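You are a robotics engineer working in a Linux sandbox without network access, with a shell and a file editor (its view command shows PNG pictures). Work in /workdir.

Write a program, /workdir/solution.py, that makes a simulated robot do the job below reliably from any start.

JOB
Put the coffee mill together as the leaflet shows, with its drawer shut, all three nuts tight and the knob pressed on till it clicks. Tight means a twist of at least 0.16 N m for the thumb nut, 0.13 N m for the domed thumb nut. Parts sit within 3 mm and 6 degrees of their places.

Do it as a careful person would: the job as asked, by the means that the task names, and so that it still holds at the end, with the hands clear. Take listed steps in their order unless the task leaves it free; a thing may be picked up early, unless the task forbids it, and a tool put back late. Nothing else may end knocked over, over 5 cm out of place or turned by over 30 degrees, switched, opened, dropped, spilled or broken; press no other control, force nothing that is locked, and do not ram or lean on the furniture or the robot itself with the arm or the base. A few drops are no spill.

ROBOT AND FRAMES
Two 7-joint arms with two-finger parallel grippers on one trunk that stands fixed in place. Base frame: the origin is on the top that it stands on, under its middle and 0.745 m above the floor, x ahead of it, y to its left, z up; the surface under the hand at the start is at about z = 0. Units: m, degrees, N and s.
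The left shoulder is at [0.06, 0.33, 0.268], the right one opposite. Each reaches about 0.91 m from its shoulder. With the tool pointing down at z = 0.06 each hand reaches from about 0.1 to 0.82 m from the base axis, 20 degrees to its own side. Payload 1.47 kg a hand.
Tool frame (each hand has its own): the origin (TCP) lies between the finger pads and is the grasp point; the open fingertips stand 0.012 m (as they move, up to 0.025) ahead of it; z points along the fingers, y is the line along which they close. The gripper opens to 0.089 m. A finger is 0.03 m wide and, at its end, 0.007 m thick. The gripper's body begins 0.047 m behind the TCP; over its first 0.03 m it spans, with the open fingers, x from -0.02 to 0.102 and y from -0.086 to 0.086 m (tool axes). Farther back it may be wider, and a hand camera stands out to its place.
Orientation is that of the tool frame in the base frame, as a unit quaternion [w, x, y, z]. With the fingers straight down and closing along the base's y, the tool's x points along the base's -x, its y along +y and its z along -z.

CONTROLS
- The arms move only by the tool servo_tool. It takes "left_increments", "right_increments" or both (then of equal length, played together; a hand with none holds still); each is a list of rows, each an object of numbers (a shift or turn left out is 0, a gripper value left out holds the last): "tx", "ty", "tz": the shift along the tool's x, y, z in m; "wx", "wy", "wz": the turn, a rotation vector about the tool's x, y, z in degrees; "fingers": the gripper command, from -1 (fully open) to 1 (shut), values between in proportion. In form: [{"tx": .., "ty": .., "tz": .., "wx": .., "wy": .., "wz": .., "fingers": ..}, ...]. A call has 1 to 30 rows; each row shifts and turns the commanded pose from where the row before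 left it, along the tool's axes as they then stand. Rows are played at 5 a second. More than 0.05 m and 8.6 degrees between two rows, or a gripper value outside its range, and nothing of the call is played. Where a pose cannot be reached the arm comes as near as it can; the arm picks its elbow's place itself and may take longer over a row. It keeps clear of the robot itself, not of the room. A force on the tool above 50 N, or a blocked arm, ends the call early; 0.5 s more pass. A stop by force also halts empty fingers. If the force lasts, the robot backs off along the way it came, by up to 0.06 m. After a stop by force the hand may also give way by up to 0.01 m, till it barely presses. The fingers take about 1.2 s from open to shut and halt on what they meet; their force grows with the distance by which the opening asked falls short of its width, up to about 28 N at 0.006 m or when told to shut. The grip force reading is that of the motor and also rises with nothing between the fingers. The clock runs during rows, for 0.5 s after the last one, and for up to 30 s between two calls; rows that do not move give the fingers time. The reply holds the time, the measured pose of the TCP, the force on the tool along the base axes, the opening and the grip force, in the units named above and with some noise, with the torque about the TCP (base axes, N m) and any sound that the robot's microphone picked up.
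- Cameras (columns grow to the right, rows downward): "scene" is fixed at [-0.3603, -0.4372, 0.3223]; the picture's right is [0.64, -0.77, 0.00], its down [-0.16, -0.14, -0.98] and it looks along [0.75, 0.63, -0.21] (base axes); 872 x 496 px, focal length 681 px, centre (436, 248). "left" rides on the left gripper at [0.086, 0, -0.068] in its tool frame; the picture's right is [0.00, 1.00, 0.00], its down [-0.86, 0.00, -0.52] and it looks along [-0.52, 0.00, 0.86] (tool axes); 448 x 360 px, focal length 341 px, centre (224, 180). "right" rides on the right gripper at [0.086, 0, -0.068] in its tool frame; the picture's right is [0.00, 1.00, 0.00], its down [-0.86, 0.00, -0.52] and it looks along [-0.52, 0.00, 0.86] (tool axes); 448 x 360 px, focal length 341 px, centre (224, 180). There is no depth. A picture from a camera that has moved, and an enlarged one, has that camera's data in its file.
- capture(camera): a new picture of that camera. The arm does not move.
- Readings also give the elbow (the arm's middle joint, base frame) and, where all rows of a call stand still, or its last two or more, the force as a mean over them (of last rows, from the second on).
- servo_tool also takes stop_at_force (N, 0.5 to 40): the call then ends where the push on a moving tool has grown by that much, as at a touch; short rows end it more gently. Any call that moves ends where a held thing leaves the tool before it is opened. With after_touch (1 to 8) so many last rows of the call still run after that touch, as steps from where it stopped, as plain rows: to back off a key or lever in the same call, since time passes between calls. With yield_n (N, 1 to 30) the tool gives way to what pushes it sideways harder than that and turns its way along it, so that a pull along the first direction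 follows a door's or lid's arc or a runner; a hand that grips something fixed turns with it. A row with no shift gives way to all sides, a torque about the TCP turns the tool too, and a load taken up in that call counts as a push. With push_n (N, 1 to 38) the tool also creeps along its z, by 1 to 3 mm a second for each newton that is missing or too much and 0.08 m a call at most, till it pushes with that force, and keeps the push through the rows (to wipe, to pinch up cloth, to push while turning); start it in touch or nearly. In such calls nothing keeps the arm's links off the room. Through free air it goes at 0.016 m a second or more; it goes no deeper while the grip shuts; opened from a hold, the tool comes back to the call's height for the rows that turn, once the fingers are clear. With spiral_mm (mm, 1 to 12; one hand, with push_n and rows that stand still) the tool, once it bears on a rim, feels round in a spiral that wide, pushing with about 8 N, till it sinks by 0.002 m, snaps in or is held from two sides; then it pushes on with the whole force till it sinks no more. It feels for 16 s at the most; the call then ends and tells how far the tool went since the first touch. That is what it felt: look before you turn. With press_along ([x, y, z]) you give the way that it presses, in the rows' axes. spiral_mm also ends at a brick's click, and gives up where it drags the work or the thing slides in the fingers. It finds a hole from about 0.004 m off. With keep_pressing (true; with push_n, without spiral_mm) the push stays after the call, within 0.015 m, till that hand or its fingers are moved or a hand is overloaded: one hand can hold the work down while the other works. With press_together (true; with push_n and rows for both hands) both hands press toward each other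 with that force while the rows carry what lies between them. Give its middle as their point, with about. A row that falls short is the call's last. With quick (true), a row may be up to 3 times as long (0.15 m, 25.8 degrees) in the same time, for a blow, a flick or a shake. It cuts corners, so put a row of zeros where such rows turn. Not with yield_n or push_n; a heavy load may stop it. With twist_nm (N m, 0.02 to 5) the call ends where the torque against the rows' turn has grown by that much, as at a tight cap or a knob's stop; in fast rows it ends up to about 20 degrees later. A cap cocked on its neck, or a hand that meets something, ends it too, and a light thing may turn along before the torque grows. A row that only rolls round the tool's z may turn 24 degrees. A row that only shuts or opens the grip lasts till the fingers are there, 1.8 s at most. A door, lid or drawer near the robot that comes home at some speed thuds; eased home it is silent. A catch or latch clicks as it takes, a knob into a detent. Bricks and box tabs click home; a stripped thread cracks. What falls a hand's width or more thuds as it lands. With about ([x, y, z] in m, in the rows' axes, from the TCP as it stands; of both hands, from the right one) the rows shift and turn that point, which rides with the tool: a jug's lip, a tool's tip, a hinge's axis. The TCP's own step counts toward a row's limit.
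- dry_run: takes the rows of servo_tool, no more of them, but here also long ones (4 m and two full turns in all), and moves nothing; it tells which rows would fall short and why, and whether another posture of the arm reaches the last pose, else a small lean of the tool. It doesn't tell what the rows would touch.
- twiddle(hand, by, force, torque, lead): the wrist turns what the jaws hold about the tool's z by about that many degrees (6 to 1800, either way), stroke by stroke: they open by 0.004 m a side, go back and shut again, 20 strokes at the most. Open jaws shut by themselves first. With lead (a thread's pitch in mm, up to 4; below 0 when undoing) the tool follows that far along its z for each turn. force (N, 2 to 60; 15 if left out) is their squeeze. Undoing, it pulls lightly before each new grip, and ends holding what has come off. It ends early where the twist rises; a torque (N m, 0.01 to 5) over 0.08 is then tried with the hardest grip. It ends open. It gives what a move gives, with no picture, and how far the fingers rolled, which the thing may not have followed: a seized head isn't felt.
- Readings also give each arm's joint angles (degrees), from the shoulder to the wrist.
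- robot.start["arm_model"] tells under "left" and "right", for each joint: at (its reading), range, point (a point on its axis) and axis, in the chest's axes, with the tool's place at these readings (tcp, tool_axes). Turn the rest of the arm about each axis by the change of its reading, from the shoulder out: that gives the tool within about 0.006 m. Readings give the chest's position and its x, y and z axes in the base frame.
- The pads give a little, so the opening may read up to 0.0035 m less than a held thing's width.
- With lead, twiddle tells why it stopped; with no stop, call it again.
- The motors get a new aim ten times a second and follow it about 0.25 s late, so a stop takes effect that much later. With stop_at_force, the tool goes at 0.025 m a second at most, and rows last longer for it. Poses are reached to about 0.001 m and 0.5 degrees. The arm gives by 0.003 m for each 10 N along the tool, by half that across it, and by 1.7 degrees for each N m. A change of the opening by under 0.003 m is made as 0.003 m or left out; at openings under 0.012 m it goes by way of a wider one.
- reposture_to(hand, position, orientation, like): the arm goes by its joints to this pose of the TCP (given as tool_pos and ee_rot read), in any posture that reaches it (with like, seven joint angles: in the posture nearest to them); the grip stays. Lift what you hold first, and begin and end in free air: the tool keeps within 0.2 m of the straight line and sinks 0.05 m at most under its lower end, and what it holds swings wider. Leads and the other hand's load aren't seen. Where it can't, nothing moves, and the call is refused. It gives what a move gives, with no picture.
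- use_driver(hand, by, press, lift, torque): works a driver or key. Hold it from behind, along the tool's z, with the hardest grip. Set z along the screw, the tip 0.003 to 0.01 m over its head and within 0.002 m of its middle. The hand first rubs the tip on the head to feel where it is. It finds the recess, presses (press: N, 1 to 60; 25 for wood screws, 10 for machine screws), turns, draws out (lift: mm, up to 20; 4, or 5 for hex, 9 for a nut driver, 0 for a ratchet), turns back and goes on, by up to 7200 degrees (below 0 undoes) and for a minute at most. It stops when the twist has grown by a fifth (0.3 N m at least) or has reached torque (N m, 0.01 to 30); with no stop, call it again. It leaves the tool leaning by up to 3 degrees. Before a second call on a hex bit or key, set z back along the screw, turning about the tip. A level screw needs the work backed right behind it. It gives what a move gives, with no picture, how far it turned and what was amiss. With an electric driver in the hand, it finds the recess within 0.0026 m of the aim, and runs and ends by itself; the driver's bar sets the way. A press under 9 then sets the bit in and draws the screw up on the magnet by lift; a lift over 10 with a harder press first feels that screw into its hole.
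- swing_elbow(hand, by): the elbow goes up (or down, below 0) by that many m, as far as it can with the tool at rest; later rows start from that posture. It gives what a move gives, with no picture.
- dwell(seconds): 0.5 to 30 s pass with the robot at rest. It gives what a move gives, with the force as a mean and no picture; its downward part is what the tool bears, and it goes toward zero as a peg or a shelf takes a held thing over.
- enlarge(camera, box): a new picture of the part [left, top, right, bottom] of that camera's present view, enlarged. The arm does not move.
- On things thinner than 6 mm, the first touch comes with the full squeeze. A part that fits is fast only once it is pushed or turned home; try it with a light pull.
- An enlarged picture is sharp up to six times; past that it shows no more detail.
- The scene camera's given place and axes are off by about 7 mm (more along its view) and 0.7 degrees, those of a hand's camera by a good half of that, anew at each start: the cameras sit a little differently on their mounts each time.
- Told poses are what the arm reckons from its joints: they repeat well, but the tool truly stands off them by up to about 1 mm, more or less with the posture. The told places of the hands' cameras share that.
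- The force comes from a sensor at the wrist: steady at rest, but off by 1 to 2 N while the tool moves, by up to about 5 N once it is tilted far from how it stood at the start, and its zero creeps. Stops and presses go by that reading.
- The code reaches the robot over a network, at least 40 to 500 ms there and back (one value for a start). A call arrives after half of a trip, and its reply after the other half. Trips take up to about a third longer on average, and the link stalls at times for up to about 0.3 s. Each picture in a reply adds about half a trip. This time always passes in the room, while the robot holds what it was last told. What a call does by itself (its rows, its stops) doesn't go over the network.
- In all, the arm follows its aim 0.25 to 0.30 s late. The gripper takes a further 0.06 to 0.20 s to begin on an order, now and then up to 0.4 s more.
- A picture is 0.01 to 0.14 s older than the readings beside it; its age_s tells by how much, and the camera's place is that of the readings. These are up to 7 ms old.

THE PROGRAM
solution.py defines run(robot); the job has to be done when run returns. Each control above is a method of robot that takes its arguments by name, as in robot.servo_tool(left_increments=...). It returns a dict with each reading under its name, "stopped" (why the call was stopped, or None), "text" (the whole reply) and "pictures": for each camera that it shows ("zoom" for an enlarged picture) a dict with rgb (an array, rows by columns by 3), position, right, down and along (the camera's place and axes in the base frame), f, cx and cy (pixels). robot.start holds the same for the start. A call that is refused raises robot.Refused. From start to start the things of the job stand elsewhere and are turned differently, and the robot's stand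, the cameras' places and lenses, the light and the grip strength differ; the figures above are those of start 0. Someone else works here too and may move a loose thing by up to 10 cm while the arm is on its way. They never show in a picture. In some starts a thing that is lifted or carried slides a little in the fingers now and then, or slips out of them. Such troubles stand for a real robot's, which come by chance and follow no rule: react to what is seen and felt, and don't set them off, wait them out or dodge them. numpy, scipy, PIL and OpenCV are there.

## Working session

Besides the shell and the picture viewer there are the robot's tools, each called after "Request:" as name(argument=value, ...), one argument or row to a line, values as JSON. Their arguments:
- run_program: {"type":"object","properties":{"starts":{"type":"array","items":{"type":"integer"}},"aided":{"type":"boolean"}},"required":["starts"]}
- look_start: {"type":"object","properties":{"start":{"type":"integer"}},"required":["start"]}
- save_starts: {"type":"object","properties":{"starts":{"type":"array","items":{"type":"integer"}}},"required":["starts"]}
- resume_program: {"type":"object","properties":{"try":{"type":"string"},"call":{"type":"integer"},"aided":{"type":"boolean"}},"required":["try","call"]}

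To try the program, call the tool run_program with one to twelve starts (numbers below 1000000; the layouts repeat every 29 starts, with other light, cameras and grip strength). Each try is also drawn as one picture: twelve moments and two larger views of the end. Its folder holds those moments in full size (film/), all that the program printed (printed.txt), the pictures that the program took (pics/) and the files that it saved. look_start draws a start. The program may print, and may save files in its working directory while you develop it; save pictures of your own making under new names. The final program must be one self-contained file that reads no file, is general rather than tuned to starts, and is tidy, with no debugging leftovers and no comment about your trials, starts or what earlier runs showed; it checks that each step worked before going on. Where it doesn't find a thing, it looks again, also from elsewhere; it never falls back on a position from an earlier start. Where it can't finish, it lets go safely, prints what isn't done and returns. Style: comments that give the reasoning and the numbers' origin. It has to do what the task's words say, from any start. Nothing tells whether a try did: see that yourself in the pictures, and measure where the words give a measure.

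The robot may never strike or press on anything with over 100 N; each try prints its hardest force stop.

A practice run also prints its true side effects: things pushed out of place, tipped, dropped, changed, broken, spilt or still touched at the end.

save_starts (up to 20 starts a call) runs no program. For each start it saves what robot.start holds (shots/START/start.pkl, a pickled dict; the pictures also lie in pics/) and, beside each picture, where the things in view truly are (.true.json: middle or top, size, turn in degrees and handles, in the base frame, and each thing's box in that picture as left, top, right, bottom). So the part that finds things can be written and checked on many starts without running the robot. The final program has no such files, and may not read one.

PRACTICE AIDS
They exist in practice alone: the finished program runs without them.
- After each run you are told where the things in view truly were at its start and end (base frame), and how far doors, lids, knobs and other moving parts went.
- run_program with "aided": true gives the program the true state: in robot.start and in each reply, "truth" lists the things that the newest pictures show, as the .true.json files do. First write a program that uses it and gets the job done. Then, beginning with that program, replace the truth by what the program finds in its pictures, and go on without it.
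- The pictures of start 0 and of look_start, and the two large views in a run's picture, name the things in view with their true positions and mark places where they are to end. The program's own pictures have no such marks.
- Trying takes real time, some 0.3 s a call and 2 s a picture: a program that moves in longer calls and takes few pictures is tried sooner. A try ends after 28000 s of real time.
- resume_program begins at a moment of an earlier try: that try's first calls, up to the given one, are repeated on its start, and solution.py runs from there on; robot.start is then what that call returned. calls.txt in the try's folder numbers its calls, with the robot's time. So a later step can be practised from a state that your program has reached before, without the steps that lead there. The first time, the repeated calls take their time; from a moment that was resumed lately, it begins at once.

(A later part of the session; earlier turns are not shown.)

Request:
run_program(
  starts=[14,15,18,19,21,23,26,27],
  aided=true,
)

```text
start 14: the program ran to its end; ended at 220 s after 155 calls; force stops 0; side effects: none; picture: runs/028_start14/film.png
truly, at the start (base frame, m): mill case middle [0.327, 0.098, 0.071], turned -91.0 degrees; grounds drawer middle [0.241, 0.384, 0.03], turned 42.0 degrees; burr spindle middle [0.425, 0.245, 0.069], turned -90.0 degrees; burr ring middle [0.344, 0.226, 0.024], turned -138.0 degrees; copper hopper middle [0.446, 0.403, 0.031], turned -4.0 degrees; bridge bar middle [0.38, -0.13, 0.022], turned -90.0 degrees; half lid middle [0.45, -0.068, 0.024], turned -90.0 degrees; half lid middle [0.45, -0.192, 0.024], turned -90.0 degrees; notched wheel middle [0.355, -0.026, 0.016], turned -100.0 degrees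; mill crank middle [0.279, -0.111, 0.022], turned -113.0 degrees; thumb nut middle [0.296, -0.035, 0.017], turned -169.0 degrees; thumb nut middle [0.509, -0.119, 0.007], turned -122.0 degrees; crank knob middle [0.155, -0.226, 0.014], turned -14.0 degrees; domed thumb nut middle [0.193, -0.099, 0.011], turned 91.0 degrees; mill leaflet middle [0.614, 0.216, 0.133], turned -89.0 degrees; crank board middle [0.35, -0.13, 0.009], turned -90.0 degrees
truly, at the end (base frame, m): mill case middle [0.327, 0.098, 0.071], turned -91.0 degrees; grounds drawer middle [0.241, 0.384, 0.03], turned 42.0 degrees; burr spindle middle [0.425, 0.245, 0.069], turned -90.0 degrees; burr ring middle [0.344, 0.226, 0.024], turned -138.0 degrees; copper hopper middle [0.446, 0.403, 0.031], turned -4.0 degrees; bridge bar middle [0.38, -0.13, 0.022], turned -90.0 degrees; half lid middle [0.45, -0.068, 0.024], turned -90.0 degrees; half lid middle [0.45, -0.192, 0.024], turned -90.0 degrees; notched wheel middle [0.355, -0.026, 0.016], turned -100.0 degrees; mill crank middle [0.279, -0.111, 0.022], turned -113.0 degrees; thumb nut middle [0.296, -0.035, 0.017], turned -169.0 degrees; thumb nut middle [0.509, -0.119, 0.007], turned -122.0 degrees; crank knob middle [0.155, -0.226, 0.014], turned -14.0 degrees; domed thumb nut middle [0.193, -0.099, 0.011], turned 91.0 degrees; crank board middle [0.35, -0.13, 0.009], turned -90.0 degrees; red-checked towel middle [0.47, 0.536, 0.026], its own corners [[0.455, 0.516, 0.001], [0.573, 0.499, 0.007], [0.446, 0.493, 0.049], [0.338, 0.504, 0.009]], 16% lying open
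#57 mount right [-1.6 -0.4 -2.8] [ 0.2 -0.1  0.3] [335.4  98.2   0. ] 0.75 
#66 mount left [-1.8 -3.6 -4.3] [ 0.2 -0.   0.2] [335.2  97.6   0. ] 0.77 
#72 candidate drawer [268. 352.] (0, 0) 0.65 
#79 candidate hopper [448. 404.] (0, 0) 0.86 
#87 candidate bridge bar [ 380. -132.] (0, 0) 0.83 
#93 candidate spindle [428. 240.] (0, 0) 0.76 
#100 candidate crank [ 280. -112.] (0, 0) 0.71 
#107 candidate half lid [448. -68.] (0, 0) 0.8 
#112 candidate half lid [ 452. -196.] (0, 0) 0.84 
#120 candidate burr ring [344. 228.] (0, 0) 0.82 
#126 candidate knob [ 156. -228.] (0, 180) 0.78 
#133 candidate notched wheel [356. -28.] (0, 180) 0.85 
#140 candidate domed nut [ 196. -100.] (0, 180) 0.83 
#147 candidate thumb nut [ 512. -120.] (0, 180) 0.92 
#154 candidate thumb nut [296. -36.] (0, 180) 0.91 
drawer ([241.0, 384.0, 29.0], 0); spindle ([426.0, 245.0, 70.0], 0); burr ring ([344.0, 226.0, 24.0], 0); hopper ([446.0, 403.0, 30.0], 0); bridge bar ([381.0, -130.0, 22.0], 2); thumb nut ([510.0, -118.0, 7.0], 0); thumb nut ([297.0, -35.0, 17.0], 0); half lid ([451.0, -68.0, 24.0], 0); half lid ([452.0, -192.0, 23.0], 0); notched wheel ([356.0, -25.0, 16.0], 0); crank ([280.0, -111.0, 22.0], 0); domed nut ([194.0, -99.0, 10.0], 90); knob ([156.0, -226.0, 14.0], 90); [([351.0, -130.0], False), ([350.0, 311.0], True)] [517.72 214.72]
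=== saved found at call 155  t=220.0 cpu=50
real 326 MB 400
ABORT as planned
real 326 cpu 50

start 15: the program ran to its end; ended at 223 s after 159 calls; force stops 0; side effects: none; picture: runs/028_start15/film.png
truly, at the start (base frame, m): mill case middle [0.34, 0.09, 0.071], turned -90.0 degrees; grounds drawer middle [0.232, 0.373, 0.03], turned -150.0 degrees; burr spindle middle [0.476, 0.185, 0.056], turned 126.0 degrees; burr ring middle [0.262, 0.2, 0.024], turned 178.0 degrees; copper hopper middle [0.429, 0.336, 0.031], turned 71.0 degrees; bridge bar middle [0.38, -0.13, 0.022], turned -90.0 degrees; half lid middle [0.481, -0.087, 0.024], turned -172.0 degrees; half lid middle [0.44, -0.205, 0.024], turned -64.0 degrees; notched wheel middle [0.399, -0.017, 0.016], turned -173.0 degrees; mill crank middle [0.291, -0.126, 0.022], turned 87.0 degrees; thumb nut middle [0.453, -0.035, 0.017], turned 25.0 degrees; thumb nut middle [0.343, -0.098, 0.017], turned 81.0 degrees; crank knob middle [0.153, -0.198, 0.014], turned -164.0 degrees; domed thumb nut middle [0.191, -0.134, 0.011], turned 143.0 degrees; mill leaflet middle [0.617, 0.219, 0.133], turned -90.0 degrees; hopper board middle [0.35, 0.31, 0.013], turned -90.0 degrees
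truly, at the end (base frame, m): mill case middle [0.34, 0.09, 0.071], turned -90.0 degrees; grounds drawer middle [0.232, 0.373, 0.03], turned -150.0 degrees; burr spindle middle [0.476, 0.185, 0.056], turned 126.0 degrees; burr ring middle [0.262, 0.2, 0.024], turned 178.0 degrees; copper hopper middle [0.429, 0.336, 0.031], turned 71.0 degrees; bridge bar middle [0.38, -0.13, 0.022], turned -90.0 degrees; half lid middle [0.481, -0.087, 0.024], turned -172.0 degrees; half lid middle [0.44, -0.205, 0.024], turned -64.0 degrees; notched wheel middle [0.399, -0.017, 0.016], turned -173.0 degrees; mill crank middle [0.291, -0.126, 0.022], turned 87.0 degrees; thumb nut middle [0.453, -0.035, 0.017], turned 25.0 degrees; thumb nut middle [0.343, -0.098, 0.017], turned 81.0 degrees; crank knob middle [0.153, -0.198, 0.014], turned -164.0 degrees; domed thumb nut middle [0.191, -0.134, 0.011], turned 143.0 degrees; crank board middle [0.35, -0.13, 0.009], turned -90.0 degrees; red-checked towel middle [0.47, 0.536, 0.026], its own corners [[0.455, 0.516, 0.001], [0.573, 0.499, 0.007], [0.446, 0.493, 0.049], [0.338, 0.504, 0.009]], 16% lying open
#57 mount right [ 0.8 -1.  -5.4] [0.5 0.5 0.5] [349.   91.2   0. ] 0.76 
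#66 mount left [-2.8 -0.6 -5.1] [-0.1  0.   0. ] [348.1  90.7   0. ] 0.76 
#72 candidate drawer [208. 408.] (0, 0) 0.67 
#79 candidate hopper [428. 340.] (0, 0) 0.86 
#87 candidate bridge bar [ 380. -132.] (0, 0) 0.86 
#93 candidate spindle [484. 188.] (0, 0) 0.7 
#100 candidate crank [ 292. -128.] (0, 0) 0.72 
#107 candidate half lid [488. -84.] (0, 0) 0.7 
#114 candidate half lid [ 440. -208.] (0, 0) 0.82 
#122 candidate burr ring [264. 200.] (0, 0) 0.83 
#130 candidate knob [ 156. -200.] (0, 180) 0.74 
#137 candidate notched wheel [400. -16.] (0, 180) 0.87 
#144 candidate domed nut [ 192. -136.] (0, 180) 0.82 
#151 candidate thumb nut [456. -32.] (0, 180) 0.89 
#158 candidate thumb nut [344. -96.] (0, 180) 0.86 
drawer ([231.0, 373.0, 29.0], 0); spindle ([476.0, 186.0, 56.0], 0); burr ring ([262.0, 201.0, 24.0], 0); hopper ([429.0, 336.0, 31.0], 0); bridge bar ([381.0, -129.0, 22.0], 1); thumb nut ([454.0, -35.0, 17.0], 0); thumb nut ([344.0, -98.0, 17.0], 0); half lid ([482.0, -87.0, 24.0], 0); half lid ([441.0, -204.0, 24.0], 0); notched wheel ([400.0, -16.0, 16.0], 0); crank ([292.0, -125.0, 22.0], 0); domed nut ([193.0, -133.0, 10.0], 90); knob ([154.0, -198.0, 14.0], 90); [([351.0, -129.0], False), ([350.0, 311.0], True)] [520.96 218.93]
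=== saved found at call 159  t=223.0 cpu=51
real 363 MB 403
ABORT as planned
real 363 cpu 51

start 18: the program ran to its end; ended at 254 s after 152 calls; force stops 0; side effects: none; picture: runs/028_start18/film.png
truly, at the start (base frame, m): mill case middle [0.282, 0.141, 0.071], turned -85.0 degrees; grounds drawer middle [0.207, 0.442, 0.03], turned 86.0 degrees; burr spindle middle [0.429, 0.308, 0.066], turned 124.0 degrees; burr ring middle [0.269, 0.267, 0.024], turned -74.0 degrees; copper hopper middle [0.4, 0.426, 0.031], turned 130.0 degrees; bridge bar middle [0.33, -0.08, 0.022], turned -90.0 degrees; half lid middle [0.401, -0.018, 0.024], turned -90.0 degrees; half lid middle [0.452, -0.169, 0.02], turned -13.0 degrees; notched wheel middle [0.258, -0.029, 0.016], turned -21.0 degrees; mill crank middle [0.48, -0.074, 0.012], turned -95.0 degrees; thumb nut middle [0.156, -0.021, 0.009], turned -102.0 degrees; thumb nut middle [0.3, -0.195, 0.017], turned -139.0 degrees; crank knob middle [0.098, -0.191, 0.014], turned -171.0 degrees; domed thumb nut middle [0.146, -0.071, 0.01], turned -71.0 degrees; mill leaflet middle [0.578, 0.259, 0.133], turned -90.0 degrees; crank board middle [0.3, -0.08, 0.009], turned -90.0 degrees
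truly, at the end (base frame, m): mill case middle [0.282, 0.141, 0.071], turned -85.0 degrees; grounds drawer middle [0.207, 0.442, 0.03], turned 86.0 degrees; burr spindle middle [0.429, 0.308, 0.066], turned 124.0 degrees; burr ring middle [0.269, 0.267, 0.024], turned -74.0 degrees; copper hopper middle [0.4, 0.426, 0.031], turned 130.0 degrees; bridge bar middle [0.33, -0.08, 0.022], turned -90.0 degrees; half lid middle [0.401, -0.018, 0.024], turned -90.0 degrees; half lid middle [0.452, -0.169, 0.02], turned -13.0 degrees; notched wheel middle [0.258, -0.029, 0.016], turned -21.0 degrees; mill crank middle [0.48, -0.074, 0.012], turned -95.0 degrees; thumb nut middle [0.156, -0.021, 0.009], turned -102.0 degrees; thumb nut middle [0.3, -0.195, 0.017], turned -139.0 degrees; crank knob middle [0.098, -0.191, 0.014], turned -171.0 degrees; domed thumb nut middle [0.146, -0.071, 0.01], turned -71.0 degrees; yellow t-shirt middle [0.393, -0.328, 0.032], its own corners (two of the hem, then the upper outer ends) [[0.314, -0.333, 0.001], [0.386, -0.325, 0.001], [0.442, -0.427, 0.001], [0.338, -0.252, 0.001]], the middle of its top edge [0.477, -0.351, 0.005], 20% lying open; crank board middle [0.3, -0.08, 0.009], turned -90.0 degrees
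#57 mount right [-0.8 -1.7 -1. ] [ 0.2 -0.3 -0.3] [288.7 141.1  -0. ] 0.75 
#66 mount left [ 0.6  0.2 -2.3] [ 0.2 -0.   0.1] [289.5 141.4   0. ] 0.77 
#72 candidate drawer [248. 440.] (0, 0) 0.59 
#79 candidate hopper [400. 428.] (0, 0) 0.87 
#86 candidate bridge bar [328. -80.] (0, 0) 0.84 
#92 candidate spindle [428. 312.] (0, 0) 0.7 
#99 candidate crank [480. -72.] (0, 0) 0.63 
#104 candidate half lid [400. -20.] (0, 0) 0.83 
#111 candidate half lid [ 452. -176.] (0, 0) 0.75 
#119 candidate burr ring [268. 268.] (0, 0) 0.82 
#125 candidate knob [ 100. -188.] (0, 180) 0.74 
#132 candidate notched wheel [256. -28.] (0, 180) 0.85 
#139 candidate domed nut [144. -72.] (0, 180) 0.86 
#144 candidate thumb nut [156. -20.] (0, 180) 0.76 
#151 candidate thumb nut [ 300. -196.] (0, 180) 0.89 
drawer ([208.0, 442.0, 30.0], 2); spindle ([429.0, 309.0, 66.0], 0); burr ring ([269.0, 267.0, 24.0], 0); hopper ([400.0, 427.0, 31.0], 0); bridge bar ([329.0, -80.0, 22.0], 2); thumb nut ([154.0, -21.0, 9.0], 27); thumb nut ([299.0, -195.0, 17.0], 0); half lid ([399.0, -18.0, 23.0], 0); half lid ([451.0, -169.0, 21.0], 12); notched wheel ([257.0, -29.0, 16.0], 0); crank ([478.0, -74.0, 13.0], 6); domed nut ([145.0, -71.0, 10.0], 0); knob ([97.0, -191.0, 14.0], 90); [([300.0, -80.0], False), ([299.0, 361.0], True)] [480.52 258.68]
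=== saved found at call 152  t=254.1 cpu=50
real 373 MB 405
ABORT as planned
real 373 cpu 50

start 19: the program ran to its end; ended at 248 s after 154 calls; force stops 0; side effects: none; picture: runs/028_start19/film.png
truly, at the start (base frame, m): mill case middle [0.332, 0.085, 0.071], turned -92.0 degrees; grounds drawer middle [0.296, 0.39, 0.03], turned 0.0 degrees; burr spindle middle [0.535, 0.22, 0.041], turned -55.0 degrees; burr ring middle [0.326, 0.281, 0.024], turned 105.0 degrees; copper hopper middle [0.45, 0.345, 0.031], turned 74.0 degrees; bridge bar middle [0.38, -0.13, 0.022], turned -90.0 degrees; half lid middle [0.45, -0.068, 0.024], turned -90.0 degrees; half lid middle [0.524, -0.101, 0.014], turned 122.0 degrees; notched wheel middle [0.308, -0.045, 0.016], turned -90.0 degrees; mill crank middle [0.429, -0.194, 0.022], turned 81.0 degrees; thumb nut middle [0.245, -0.04, 0.017], turned -90.0 degrees; thumb nut middle [0.222, -0.09, 0.017], turned -16.0 degrees; crank knob middle [0.23, -0.313, 0.014], turned -173.0 degrees; domed thumb nut middle [0.308, -0.17, 0.02], turned -134.0 degrees; hopper board middle [0.35, 0.31, 0.013], turned -90.0 degrees; mill leaflet middle [0.631, 0.236, 0.133], turned -91.0 degrees
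truly, at the end (base frame, m): mill case middle [0.332, 0.085, 0.071], turned -92.0 degrees; grounds drawer middle [0.296, 0.39, 0.03], turned 0.0 degrees; burr spindle middle [0.535, 0.22, 0.041], turned -55.0 degrees; burr ring middle [0.326, 0.281, 0.024], turned 105.0 degrees; copper hopper middle [0.45, 0.345, 0.031], turned 74.0 degrees; bridge bar middle [0.38, -0.13, 0.022], turned -90.0 degrees; half lid middle [0.45, -0.068, 0.024], turned -90.0 degrees; half lid middle [0.524, -0.101, 0.014], turned 122.0 degrees; mill crank middle [0.429, -0.194, 0.022], turned 81.0 degrees; thumb nut middle [0.245, -0.04, 0.017], turned -90.0 degrees; thumb nut middle [0.222, -0.09, 0.017], turned -16.0 degrees; crank knob middle [0.23, -0.313, 0.014], turned -173.0 degrees; domed thumb nut middle [0.308, -0.17, 0.02], turned -134.0 degrees; mill leaflet middle [0.631, 0.236, 0.133], turned -91.0 degrees; hopper board middle [0.35, 0.31, 0.013], turned -90.0 degrees; yellow t-shirt middle [0.443, -0.379, 0.032], its own corners (two of the hem, then the upper outer ends) [[0.364, -0.383, 0.001], [0.436, -0.375, 0.001], [0.492, -0.477, 0.001], [0.388, -0.302, 0.001]], the middle of its top edge [0.527, -0.401, 0.005], 20% lying open
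#57 mount right [-3.8  4.9 -4. ] [-0.2  0.7  0.2] [340.5  85.4   0. ] 0.75 
#66 mount left [ 0.7 -2.3 -4. ] [ 0.1 -0.2 -0.2] [340.2  85.7   0. ] 0.71 
#72 candidate drawer [296. 352.] (0, 0) 0.58 
#79 candidate hopper [452. 348.] (0, 0) 0.82 
#87 candidate bridge bar [ 380. -128.] (0, 0) 0.83 
#92 candidate crank [ 428. -196.] (0, 0) 0.76 
#99 candidate half lid [448. -68.] (0, 0) 0.83 
#104 candidate half lid [ 524. -100.] (0, 0) 0.79 
#112 candidate burr ring [324. 284.] (0, 0) 0.79 
#118 candidate knob [ 232. -312.] (0, 180) 0.72 
#128 candidate notched wheel [308. -44.] (0, 180) 0.87 
#133 candidate domed nut [ 308. -168.] (0, 180) 0.87 
#140 candidate thumb nut [244. -40.] (0, 180) 0.89 
#145 candidate thumb nut [224. -88.] (0, 180) 0.91 
#153 candidate spindle [512. 224.] (0, 180) 0.64 
drawer ([295.0, 391.0, 28.0], 0); spindle ([534.0, 220.0, 41.0], 46); burr ring ([326.0, 282.0, 23.0], 0); hopper ([450.0, 346.0, 30.0], 0); bridge bar ([381.0, -129.0, 23.0], 2); thumb nut ([245.0, -39.0, 17.0], 0); thumb nut ([222.0, -89.0, 17.0], 0); half lid ([451.0, -68.0, 24.0], 0); half lid ([524.0, -101.0, 14.0], 0); notched wheel ([308.0, -44.0, 16.0], 0); crank ([429.0, -194.0, 22.0], 0); domed nut ([308.0, -169.0, 20.0], 0); knob ([230.0, -313.0, 14.0], 90); [([351.0, -130.0], False), ([350.0, 313.0], True)] [533.87 237.9 ]
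=== saved found at call 154  t=247.5 cpu=57
real 383 MB 409
ABORT as planned
real 383 cpu 57

start 21: the program ran to its end; ended at 290 s after 161 calls; force stops 0; side effects: none; picture: runs/028_start21/film.png
truly, at the start (base frame, m): mill case middle [0.29, 0.09, 0.071], turned -90.0 degrees; grounds drawer middle [0.223, 0.353, 0.03], turned -7.0 degrees; burr spindle middle [0.42, 0.182, 0.056], turned -12.0 degrees; burr ring middle [0.31, 0.226, 0.024], turned 33.0 degrees; copper hopper middle [0.413, 0.345, 0.031], turned 105.0 degrees; bridge bar middle [0.33, -0.13, 0.022], turned -90.0 degrees; half lid middle [0.411, -0.007, 0.023], turned -101.0 degrees; half lid middle [0.429, -0.206, 0.024], turned -110.0 degrees; notched wheel middle [0.321, -0.025, 0.016], turned 25.0 degrees; mill crank middle [0.243, -0.107, 0.022], turned -15.0 degrees; thumb nut middle [0.257, -0.042, 0.017], turned -46.0 degrees; thumb nut middle [0.153, -0.153, 0.009], turned -43.0 degrees; crank knob middle [0.143, -0.205, 0.014], turned -88.0 degrees; domed thumb nut middle [0.448, -0.104, 0.01], turned -152.0 degrees; mill leaflet middle [0.58, 0.21, 0.133], turned -90.0 degrees; crank board middle [0.3, -0.13, 0.009], turned -90.0 degrees
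truly, at the end (base frame, m): mill case middle [0.29, 0.09, 0.071], turned -90.0 degrees; grounds drawer middle [0.223, 0.353, 0.03], turned -7.0 degrees; burr spindle middle [0.42, 0.182, 0.056], turned -12.0 degrees; burr ring middle [0.31, 0.226, 0.024], turned 33.0 degrees; copper hopper middle [0.413, 0.345, 0.031], turned 105.0 degrees; half lid middle [0.411, -0.007, 0.023], turned -101.0 degrees; half lid middle [0.429, -0.206, 0.024], turned -110.0 degrees; notched wheel middle [0.321, -0.025, 0.016], turned 25.0 degrees; mill crank middle [0.243, -0.107, 0.022], turned -15.0 degrees; thumb nut middle [0.257, -0.042, 0.017], turned -46.0 degrees; thumb nut middle [0.153, -0.153, 0.009], turned -43.0 degrees; crank knob middle [0.143, -0.205, 0.014], turned -88.0 degrees; domed thumb nut middle [0.448, -0.104, 0.01], turned -152.0 degrees; crank board middle [0.3, -0.13, 0.009], turned -90.0 degrees; red-checked towel middle [0.42, 0.536, 0.026], its own corners [[0.405, 0.516, 0.001], [0.522, 0.499, 0.007], [0.396, 0.493, 0.049], [0.288, 0.504, 0.009]], 16% lying open; hopper board middle [0.3, 0.31, 0.013], turned -90.0 degrees
#57 mount right [ 0.2 -2.4  1.3] [ 0.1  0.2 -0.1] [297.5  89.3   0. ] 0.72 
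#66 mount left [ 2.2 -1.9  0. ] [-0.1  0.1 -0.1] [297.6  90.3   0. ] 0.74 
#72 candidate drawer [216. 312.] (0, 0) 0.64 
#79 candidate hopper [412. 348.] (0, 0) 0.88 
#86 candidate bridge bar [ 328. -132.] (0, 0) 0.84 
#92 candidate spindle [420. 180.] (0, 0) 0.74 
#100 candidate crank [ 244. -108.] (0, 0) 0.71 
#107 candidate half lid [408.  -8.] (0, 0) 0.73 
#114 candidate half lid [ 424. -204.] (0, 0) 0.77 
#125 candidate burr ring [312. 228.] (0, 0) 0.8 
#131 candidate knob [ 144. -208.] (0, 180) 0.72 
#138 candidate notched wheel [320. -24.] (0, 180) 0.86 
#143 candidate domed nut [ 448. -104.] (0, 180) 0.89 
#153 candidate thumb nut [256. -44.] (0, 180) 0.89 
#160 candidate thumb nut [ 152. -152.] (0, 180) 0.86 
drawer ([222.0, 353.0, 29.0], 0); spindle ([419.0, 182.0, 56.0], 0); burr ring ([309.0, 226.0, 24.0], 0); hopper ([412.0, 345.0, 31.0], 0); bridge bar ([329.0, -131.0, 22.0], 2); thumb nut ([256.0, -43.0, 17.0], 0); thumb nut ([153.0, -154.0, 9.0], 19); half lid ([411.0, -8.0, 23.0], 14); half lid ([429.0, -206.0, 23.0], 0); notched wheel ([320.0, -26.0, 16.0], 0); crank ([243.0, -107.0, 21.0], 0); domed nut ([447.0, -105.0, 10.0], 0); knob ([143.0, -206.0, 14.0], 90); [([301.0, -131.0], False), ([299.0, 310.0], True)] [481.97 209.84]
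=== saved found at call 161  t=290.0 cpu=49
real 400 MB 402
ABORT as planned
real 400 cpu 49

start 23: the program ran to its end; ended at 240 s after 163 calls; force stops 0; side effects: none; picture: runs/028_start23/film.png
truly, at the start (base frame, m): mill case middle [0.34, 0.09, 0.071], turned -90.0 degrees; grounds drawer middle [0.263, 0.383, 0.03], turned -104.0 degrees; burr spindle middle [0.491, 0.212, 0.056], turned 18.0 degrees; burr ring middle [0.356, 0.214, 0.024], turned 75.0 degrees; copper hopper middle [0.441, 0.34, 0.031], turned 118.0 degrees; bridge bar middle [0.38, -0.13, 0.022], turned -90.0 degrees; half lid middle [0.466, -0.029, 0.024], turned -79.0 degrees; half lid middle [0.356, -0.238, 0.024], turned -174.0 degrees; notched wheel middle [0.209, -0.083, 0.013], turned 1.0 degrees; mill crank middle [0.536, -0.146, 0.012], turned -45.0 degrees; thumb nut middle [0.245, -0.04, 0.017], turned -90.0 degrees; thumb nut middle [0.454, -0.181, 0.017], turned -142.0 degrees; domed thumb nut middle [0.523, -0.257, 0.01], turned -47.0 degrees; crank board middle [0.35, -0.13, 0.009], turned -90.0 degrees; hopper board middle [0.35, 0.31, 0.013], turned -90.0 degrees; mill leaflet middle [0.63, 0.21, 0.133], turned -90.0 degrees
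truly, at the end (base frame, m): mill case middle [0.34, 0.09, 0.071], turned -90.0 degrees; grounds drawer middle [0.263, 0.383, 0.03], turned -104.0 degrees; burr spindle middle [0.491, 0.212, 0.056], turned 18.0 degrees; burr ring middle [0.356, 0.214, 0.024], turned 75.0 degrees; copper hopper middle [0.441, 0.34, 0.031], turned 118.0 degrees; bridge bar middle [0.38, -0.13, 0.022], turned -90.0 degrees; half lid middle [0.466, -0.029, 0.024], turned -79.0 degrees; half lid middle [0.356, -0.238, 0.024], turned -174.0 degrees; notched wheel middle [0.209, -0.083, 0.013], turned 1.0 degrees; mill crank middle [0.536, -0.146, 0.012], turned -45.0 degrees; thumb nut middle [0.245, -0.04, 0.017], turned -90.0 degrees; thumb nut middle [0.454, -0.181, 0.017], turned -142.0 degrees; crank knob middle [0.172, -0.166, 0.014], turned 74.0 degrees; domed thumb nut middle [0.523, -0.257, 0.01], turned -47.0 degrees; crank board middle [0.35, -0.13, 0.009], turned -90.0 degrees; yellow t-shirt middle [0.443, -0.379, 0.032], its own corners (two of the hem, then the upper outer ends) [[0.364, -0.383, 0.001], [0.436, -0.375, 0.001], [0.492, -0.477, 0.001], [0.388, -0.302, 0.001]], the middle of its top edge [0.527, -0.401, 0.005], 20% lying open
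#57 mount right [3.  0.4 0.6] [-0.3  0.1  0.2] [348.   89.9   0. ] 0.78 
#66 mount left [ 1.4 -2.2  6.6] [ 0.3 -0.2 -0.1] [348.2  90.1   0. ] 0.77 
#72 candidate drawer [224. 392.] (0, 0) 0.63 
#79 candidate hopper [444. 344.] (0, 0) 0.87 
#87 candidate bridge bar [ 380. -128.] (0, 0) 0.86 
#93 candidate spindle [496. 216.] (0, 0) 0.72 
#100 candidate crank [ 532. -144.] (0, 0) 0.6 
#110 candidate half lid [464. -28.] (0, 0) 0.85 
#117 candidate half lid [ 356. -232.] (0, 0) 0.77 
#128 candidate burr ring [356. 216.] (0, 0) 0.82 
#136 candidate knob [ 172. -172.] (0, 180) 0.87 
#141 candidate notched wheel [208. -84.] (0, 180) 0.84 
#148 candidate domed nut [ 524. -256.] (0, 180) 0.84 
#155 candidate thumb nut [244. -40.] (0, 180) 0.85 
#162 candidate thumb nut [ 456. -180.] (0, 180) 0.89 
drawer ([263.0, 382.0, 30.0], 0); spindle ([491.0, 212.0, 56.0], 0); burr ring ([356.0, 214.0, 25.0], 0); hopper ([441.0, 340.0, 32.0], 0); bridge bar ([380.0, -130.0, 22.0], 2); thumb nut ([245.0, -41.0, 17.0], 0); thumb nut ([454.0, -181.0, 16.0], 0); half lid ([466.0, -29.0, 23.0], 0); half lid ([356.0, -238.0, 23.0], 0); notched wheel ([210.0, -83.0, 14.0], 32); crank ([537.0, -145.0, 13.0], 3); domed nut ([523.0, -257.0, 10.0], 0); knob ([173.0, -167.0, 14.0], 90); [([350.0, 310.0], True), ([350.0, -131.0], False)] [532.87 209.83]
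=== saved found at call 163  t=240.3 cpu=50
real 360 MB 409
ABORT as planned
real 360 cpu 50

start 26: the program ran to its end; ended at 249 s after 167 calls; force stops 0; side effects: none; picture: runs/028_start26/film.png
truly, at the start (base frame, m): mill case middle [0.318, 0.095, 0.071], turned -90.0 degrees; grounds drawer middle [0.257, 0.442, 0.027], turned 90.0 degrees; burr spindle middle [0.482, 0.173, 0.015], turned -146.0 degrees; burr ring middle [0.312, 0.219, 0.024], turned -169.0 degrees; copper hopper middle [0.474, 0.37, 0.031], turned -1.0 degrees; bridge bar middle [0.38, -0.13, 0.022], turned -90.0 degrees; half lid middle [0.458, -0.072, 0.024], turned -159.0 degrees; half lid middle [0.514, -0.216, 0.014], turned 86.0 degrees; notched wheel middle [0.329, -0.049, 0.016], turned -77.0 degrees; mill crank middle [0.308, -0.163, 0.022], turned -90.0 degrees; thumb nut middle [0.245, -0.04, 0.017], turned -90.0 degrees; thumb nut middle [0.307, -0.26, 0.009], turned -72.0 degrees; crank knob middle [0.223, -0.173, 0.024], turned -31.0 degrees; domed thumb nut middle [0.382, -0.238, 0.02], turned 146.0 degrees; crank board middle [0.35, -0.13, 0.009], turned -90.0 degrees; mill leaflet middle [0.63, 0.21, 0.133], turned -90.0 degrees
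truly, at the end (base frame, m): mill case middle [0.318, 0.095, 0.071], turned -90.0 degrees; grounds drawer middle [0.257, 0.442, 0.027], turned 90.0 degrees; burr spindle middle [0.482, 0.173, 0.015], turned -146.0 degrees; burr ring middle [0.312, 0.219, 0.024], turned -169.0 degrees; copper hopper middle [0.474, 0.37, 0.031], turned -1.0 degrees; bridge bar middle [0.38, -0.13, 0.022], turned -90.0 degrees; half lid middle [0.458, -0.072, 0.024], turned -159.0 degrees; half lid middle [0.514, -0.216, 0.014], turned 86.0 degrees; mill crank middle [0.308, -0.163, 0.022], turned -90.0 degrees; thumb nut middle [0.245, -0.04, 0.017], turned -90.0 degrees; thumb nut middle [0.307, -0.26, 0.009], turned -72.0 degrees; crank knob middle [0.223, -0.173, 0.024], turned -31.0 degrees; domed thumb nut middle [0.382, -0.238, 0.02], turned 146.0 degrees; mill leaflet middle [0.63, 0.21, 0.133], turned -90.0 degrees; hopper board middle [0.35, 0.31, 0.013], turned -90.0 degrees; crank board middle [0.35, -0.13, 0.009], turned -90.0 degrees
#57 mount right [-2.8 -6.8 -4. ] [ 0.2  0.1 -0. ] [326.5  95.9   0. ] 0.75 
#66 mount left [-0.5  3.4  0.8] [-0.2  0.   0.1] [326.5  95.6   0. ] 0.71 
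#72 candidate drawer [300. 440.] (0, 0) 0.37 
#79 candidate hopper [476. 372.] (0, 0) 0.86 
#87 candidate bridge bar [ 376. -128.] (0, 0) 0.84 
#92 candidate crank [ 308. -164.] (0, 0) 0.72 
#99 candidate half lid [460. -68.] (0, 0) 0.82 
#104 candidate half lid [ 516. -216.] (0, 0) 0.71 
#112 candidate burr ring [312. 220.] (0, 0) 0.81 
#120 candidate knob [ 224. -172.] (0, 180) 0.62 
#124 candidate notched wheel [328. -48.] (0, 180) 0.86 
#132 candidate domed nut [464. 200.] (0, 180) 0.45 
#140 candidate domed nut [ 384. -236.] (0, 180) 0.85 
#147 candidate thumb nut [244. -40.] (0, 180) 0.91 
#154 candidate thumb nut [ 308. -260.] (0, 180) 0.91 
#159 candidate drawer [300. 440.] (0, 40) 0.6 
#166 candidate spindle [464. 200.] (0, 180) 0.69 
drawer ([257.0, 443.0, 26.0], 14); spindle ([482.0, 173.0, 16.0], 104); burr ring ([312.0, 219.0, 23.0], 0); hopper ([474.0, 370.0, 30.0], 0); bridge bar ([380.0, -129.0, 22.0], 2); thumb nut ([245.0, -39.0, 17.0], 0); thumb nut ([306.0, -260.0, 9.0], 23); half lid ([457.0, -71.0, 23.0], 0); half lid ([513.0, -215.0, 14.0], 0); notched wheel ([329.0, -48.0, 16.0], 0); crank ([308.0, -163.0, 22.0], 0); domed nut ([382.0, -237.0, 19.0], 0); knob ([222.0, -172.0, 24.0], 90); [([350.0, -130.0], False), ([349.0, 312.0], True)] [532.87 210.3 ]
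=== saved found at call 167  t=249.1 cpu=62
real 390 MB 418
ABORT as planned
real 390 cpu 62

start 27: the program ran to its end; ended at 266 s after 163 calls; force stops 0; side effects: none; picture: runs/028_start27/film.png
truly, at the start (base frame, m): mill case middle [0.295, 0.094, 0.071], turned 92.0 degrees; grounds drawer middle [0.221, 0.441, 0.028], turned 63.0 degrees; burr spindle middle [0.534, 0.233, 0.041], turned 124.0 degrees; burr ring middle [0.304, 0.276, 0.024], turned 67.0 degrees; copper hopper middle [0.452, 0.39, 0.031], turned -38.0 degrees; bridge bar middle [0.38, -0.13, 0.022], turned -90.0 degrees; half lid middle [0.475, -0.089, 0.024], turned -173.0 degrees; half lid middle [0.466, -0.171, 0.024], turned -143.0 degrees; notched wheel middle [0.322, -0.02, 0.016], turned -173.0 degrees; mill crank middle [0.31, -0.107, 0.022], turned -78.0 degrees; thumb nut middle [0.497, -0.251, 0.007], turned 15.0 degrees; crank knob middle [0.265, -0.191, 0.024], turned 102.0 degrees; domed thumb nut middle [0.377, -0.245, 0.02], turned 112.0 degrees; crank board middle [0.35, -0.13, 0.009], turned -90.0 degrees; hopper board middle [0.35, 0.31, 0.013], turned -90.0 degrees; yellow t-shirt middle [0.443, -0.379, 0.032], its own corners (two of the hem, then the upper outer ends) [[0.364, -0.383, 0.001], [0.436, -0.375, 0.001], [0.492, -0.477, 0.001], [0.388, -0.302, 0.001]], the middle of its top edge [0.527, -0.401, 0.005], 20% lying open
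truly, at the end (base frame, m): mill case middle [0.295, 0.094, 0.071], turned 92.0 degrees; grounds drawer middle [0.221, 0.441, 0.028], turned 63.0 degrees; burr spindle middle [0.534, 0.233, 0.041], turned 124.0 degrees; burr ring middle [0.304, 0.276, 0.024], turned 67.0 degrees; copper hopper middle [0.452, 0.39, 0.031], turned -38.0 degrees; bridge bar middle [0.38, -0.13, 0.022], turned -90.0 degrees; half lid middle [0.475, -0.089, 0.024], turned -173.0 degrees; half lid middle [0.466, -0.171, 0.024], turned -143.0 degrees; notched wheel middle [0.322, -0.02, 0.016], turned -173.0 degrees; mill crank middle [0.31, -0.107, 0.022], turned -78.0 degrees; thumb nut middle [0.497, -0.251, 0.007], turned 15.0 degrees; crank knob middle [0.265, -0.191, 0.024], turned 102.0 degrees; domed thumb nut middle [0.377, -0.245, 0.02], turned 112.0 degrees; mill leaflet middle [0.63, 0.21, 0.133], turned -90.0 degrees; hopper board middle [0.35, 0.31, 0.013], turned -90.0 degrees; yellow t-shirt middle [0.443, -0.379, 0.032], its own corners (two of the hem, then the upper outer ends) [[0.364, -0.383, 0.001], [0.436, -0.375, 0.001], [0.492, -0.477, 0.001], [0.388, -0.302, 0.001]], the middle of its top edge [0.527, -0.401, 0.005], 20% lying open
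#57 mount right [ 1.3 -3.5  3.9] [-0.3 -0.1 -0.2] [286.5  93.7   0. ] 0.74 
#66 mount left [-3.5  0.5  0.9] [-0.1  0.2  0. ] [286.6  93.   -0. ] 0.81 
#72 candidate drawer [260. 424.] (0, 0) 0.63 
#79 candidate hopper [452. 392.] (0, 0) 0.86 
#86 candidate bridge bar [ 380. -132.] (0, 0) 0.82 
#91 candidate crank [ 308. -108.] (0, 0) 0.7 
#98 candidate half lid [480. -88.] (0, 0) 0.7 
#103 candidate half lid [ 460. -168.] (0, 0) 0.76 
#111 candidate burr ring [304. 276.] (0, 0) 0.82 
#119 candidate knob [ 260. -192.] (0, 180) 0.75 
#126 candidate notched wheel [320. -20.] (0, 180) 0.82 
#134 candidate domed nut [508. 232.] (0, 180) 0.48 
#142 candidate domed nut [ 376. -244.] (0, 180) 0.82 
#147 candidate thumb nut [ 496. -252.] (0, 180) 0.87 
#154 candidate thumb nut [244.   8.] (0, 180) 0.83 
#162 candidate spindle [512. 236.] (0, 180) 0.71 
drawer ([221.0, 441.0, 28.0], 10); spindle ([534.0, 233.0, 41.0], 46); burr ring ([304.0, 275.0, 24.0], 0); hopper ([452.0, 390.0, 31.0], 0); bridge bar ([379.0, -130.0, 22.0], 2); thumb nut ([496.0, -251.0, 7.0], 0); thumb nut ([245.0, 10.0, 13.0], 128); half lid ([475.0, -90.0, 23.0], 0); half lid ([465.0, -171.0, 23.0], 0); notched wheel ([321.0, -20.0, 16.0], 0); crank ([309.0, -107.0, 22.0], 0); domed nut ([376.0, -245.0, 19.0], 0); knob ([264.0, -192.0, 23.0], 90); [([350.0, 309.0], True), ([350.0, -131.0], False)] [533.74 209.35]
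=== saved found at call 163  t=266.0 cpu=60
real 389 MB 420
ABORT as planned
real 389 cpu 60
```

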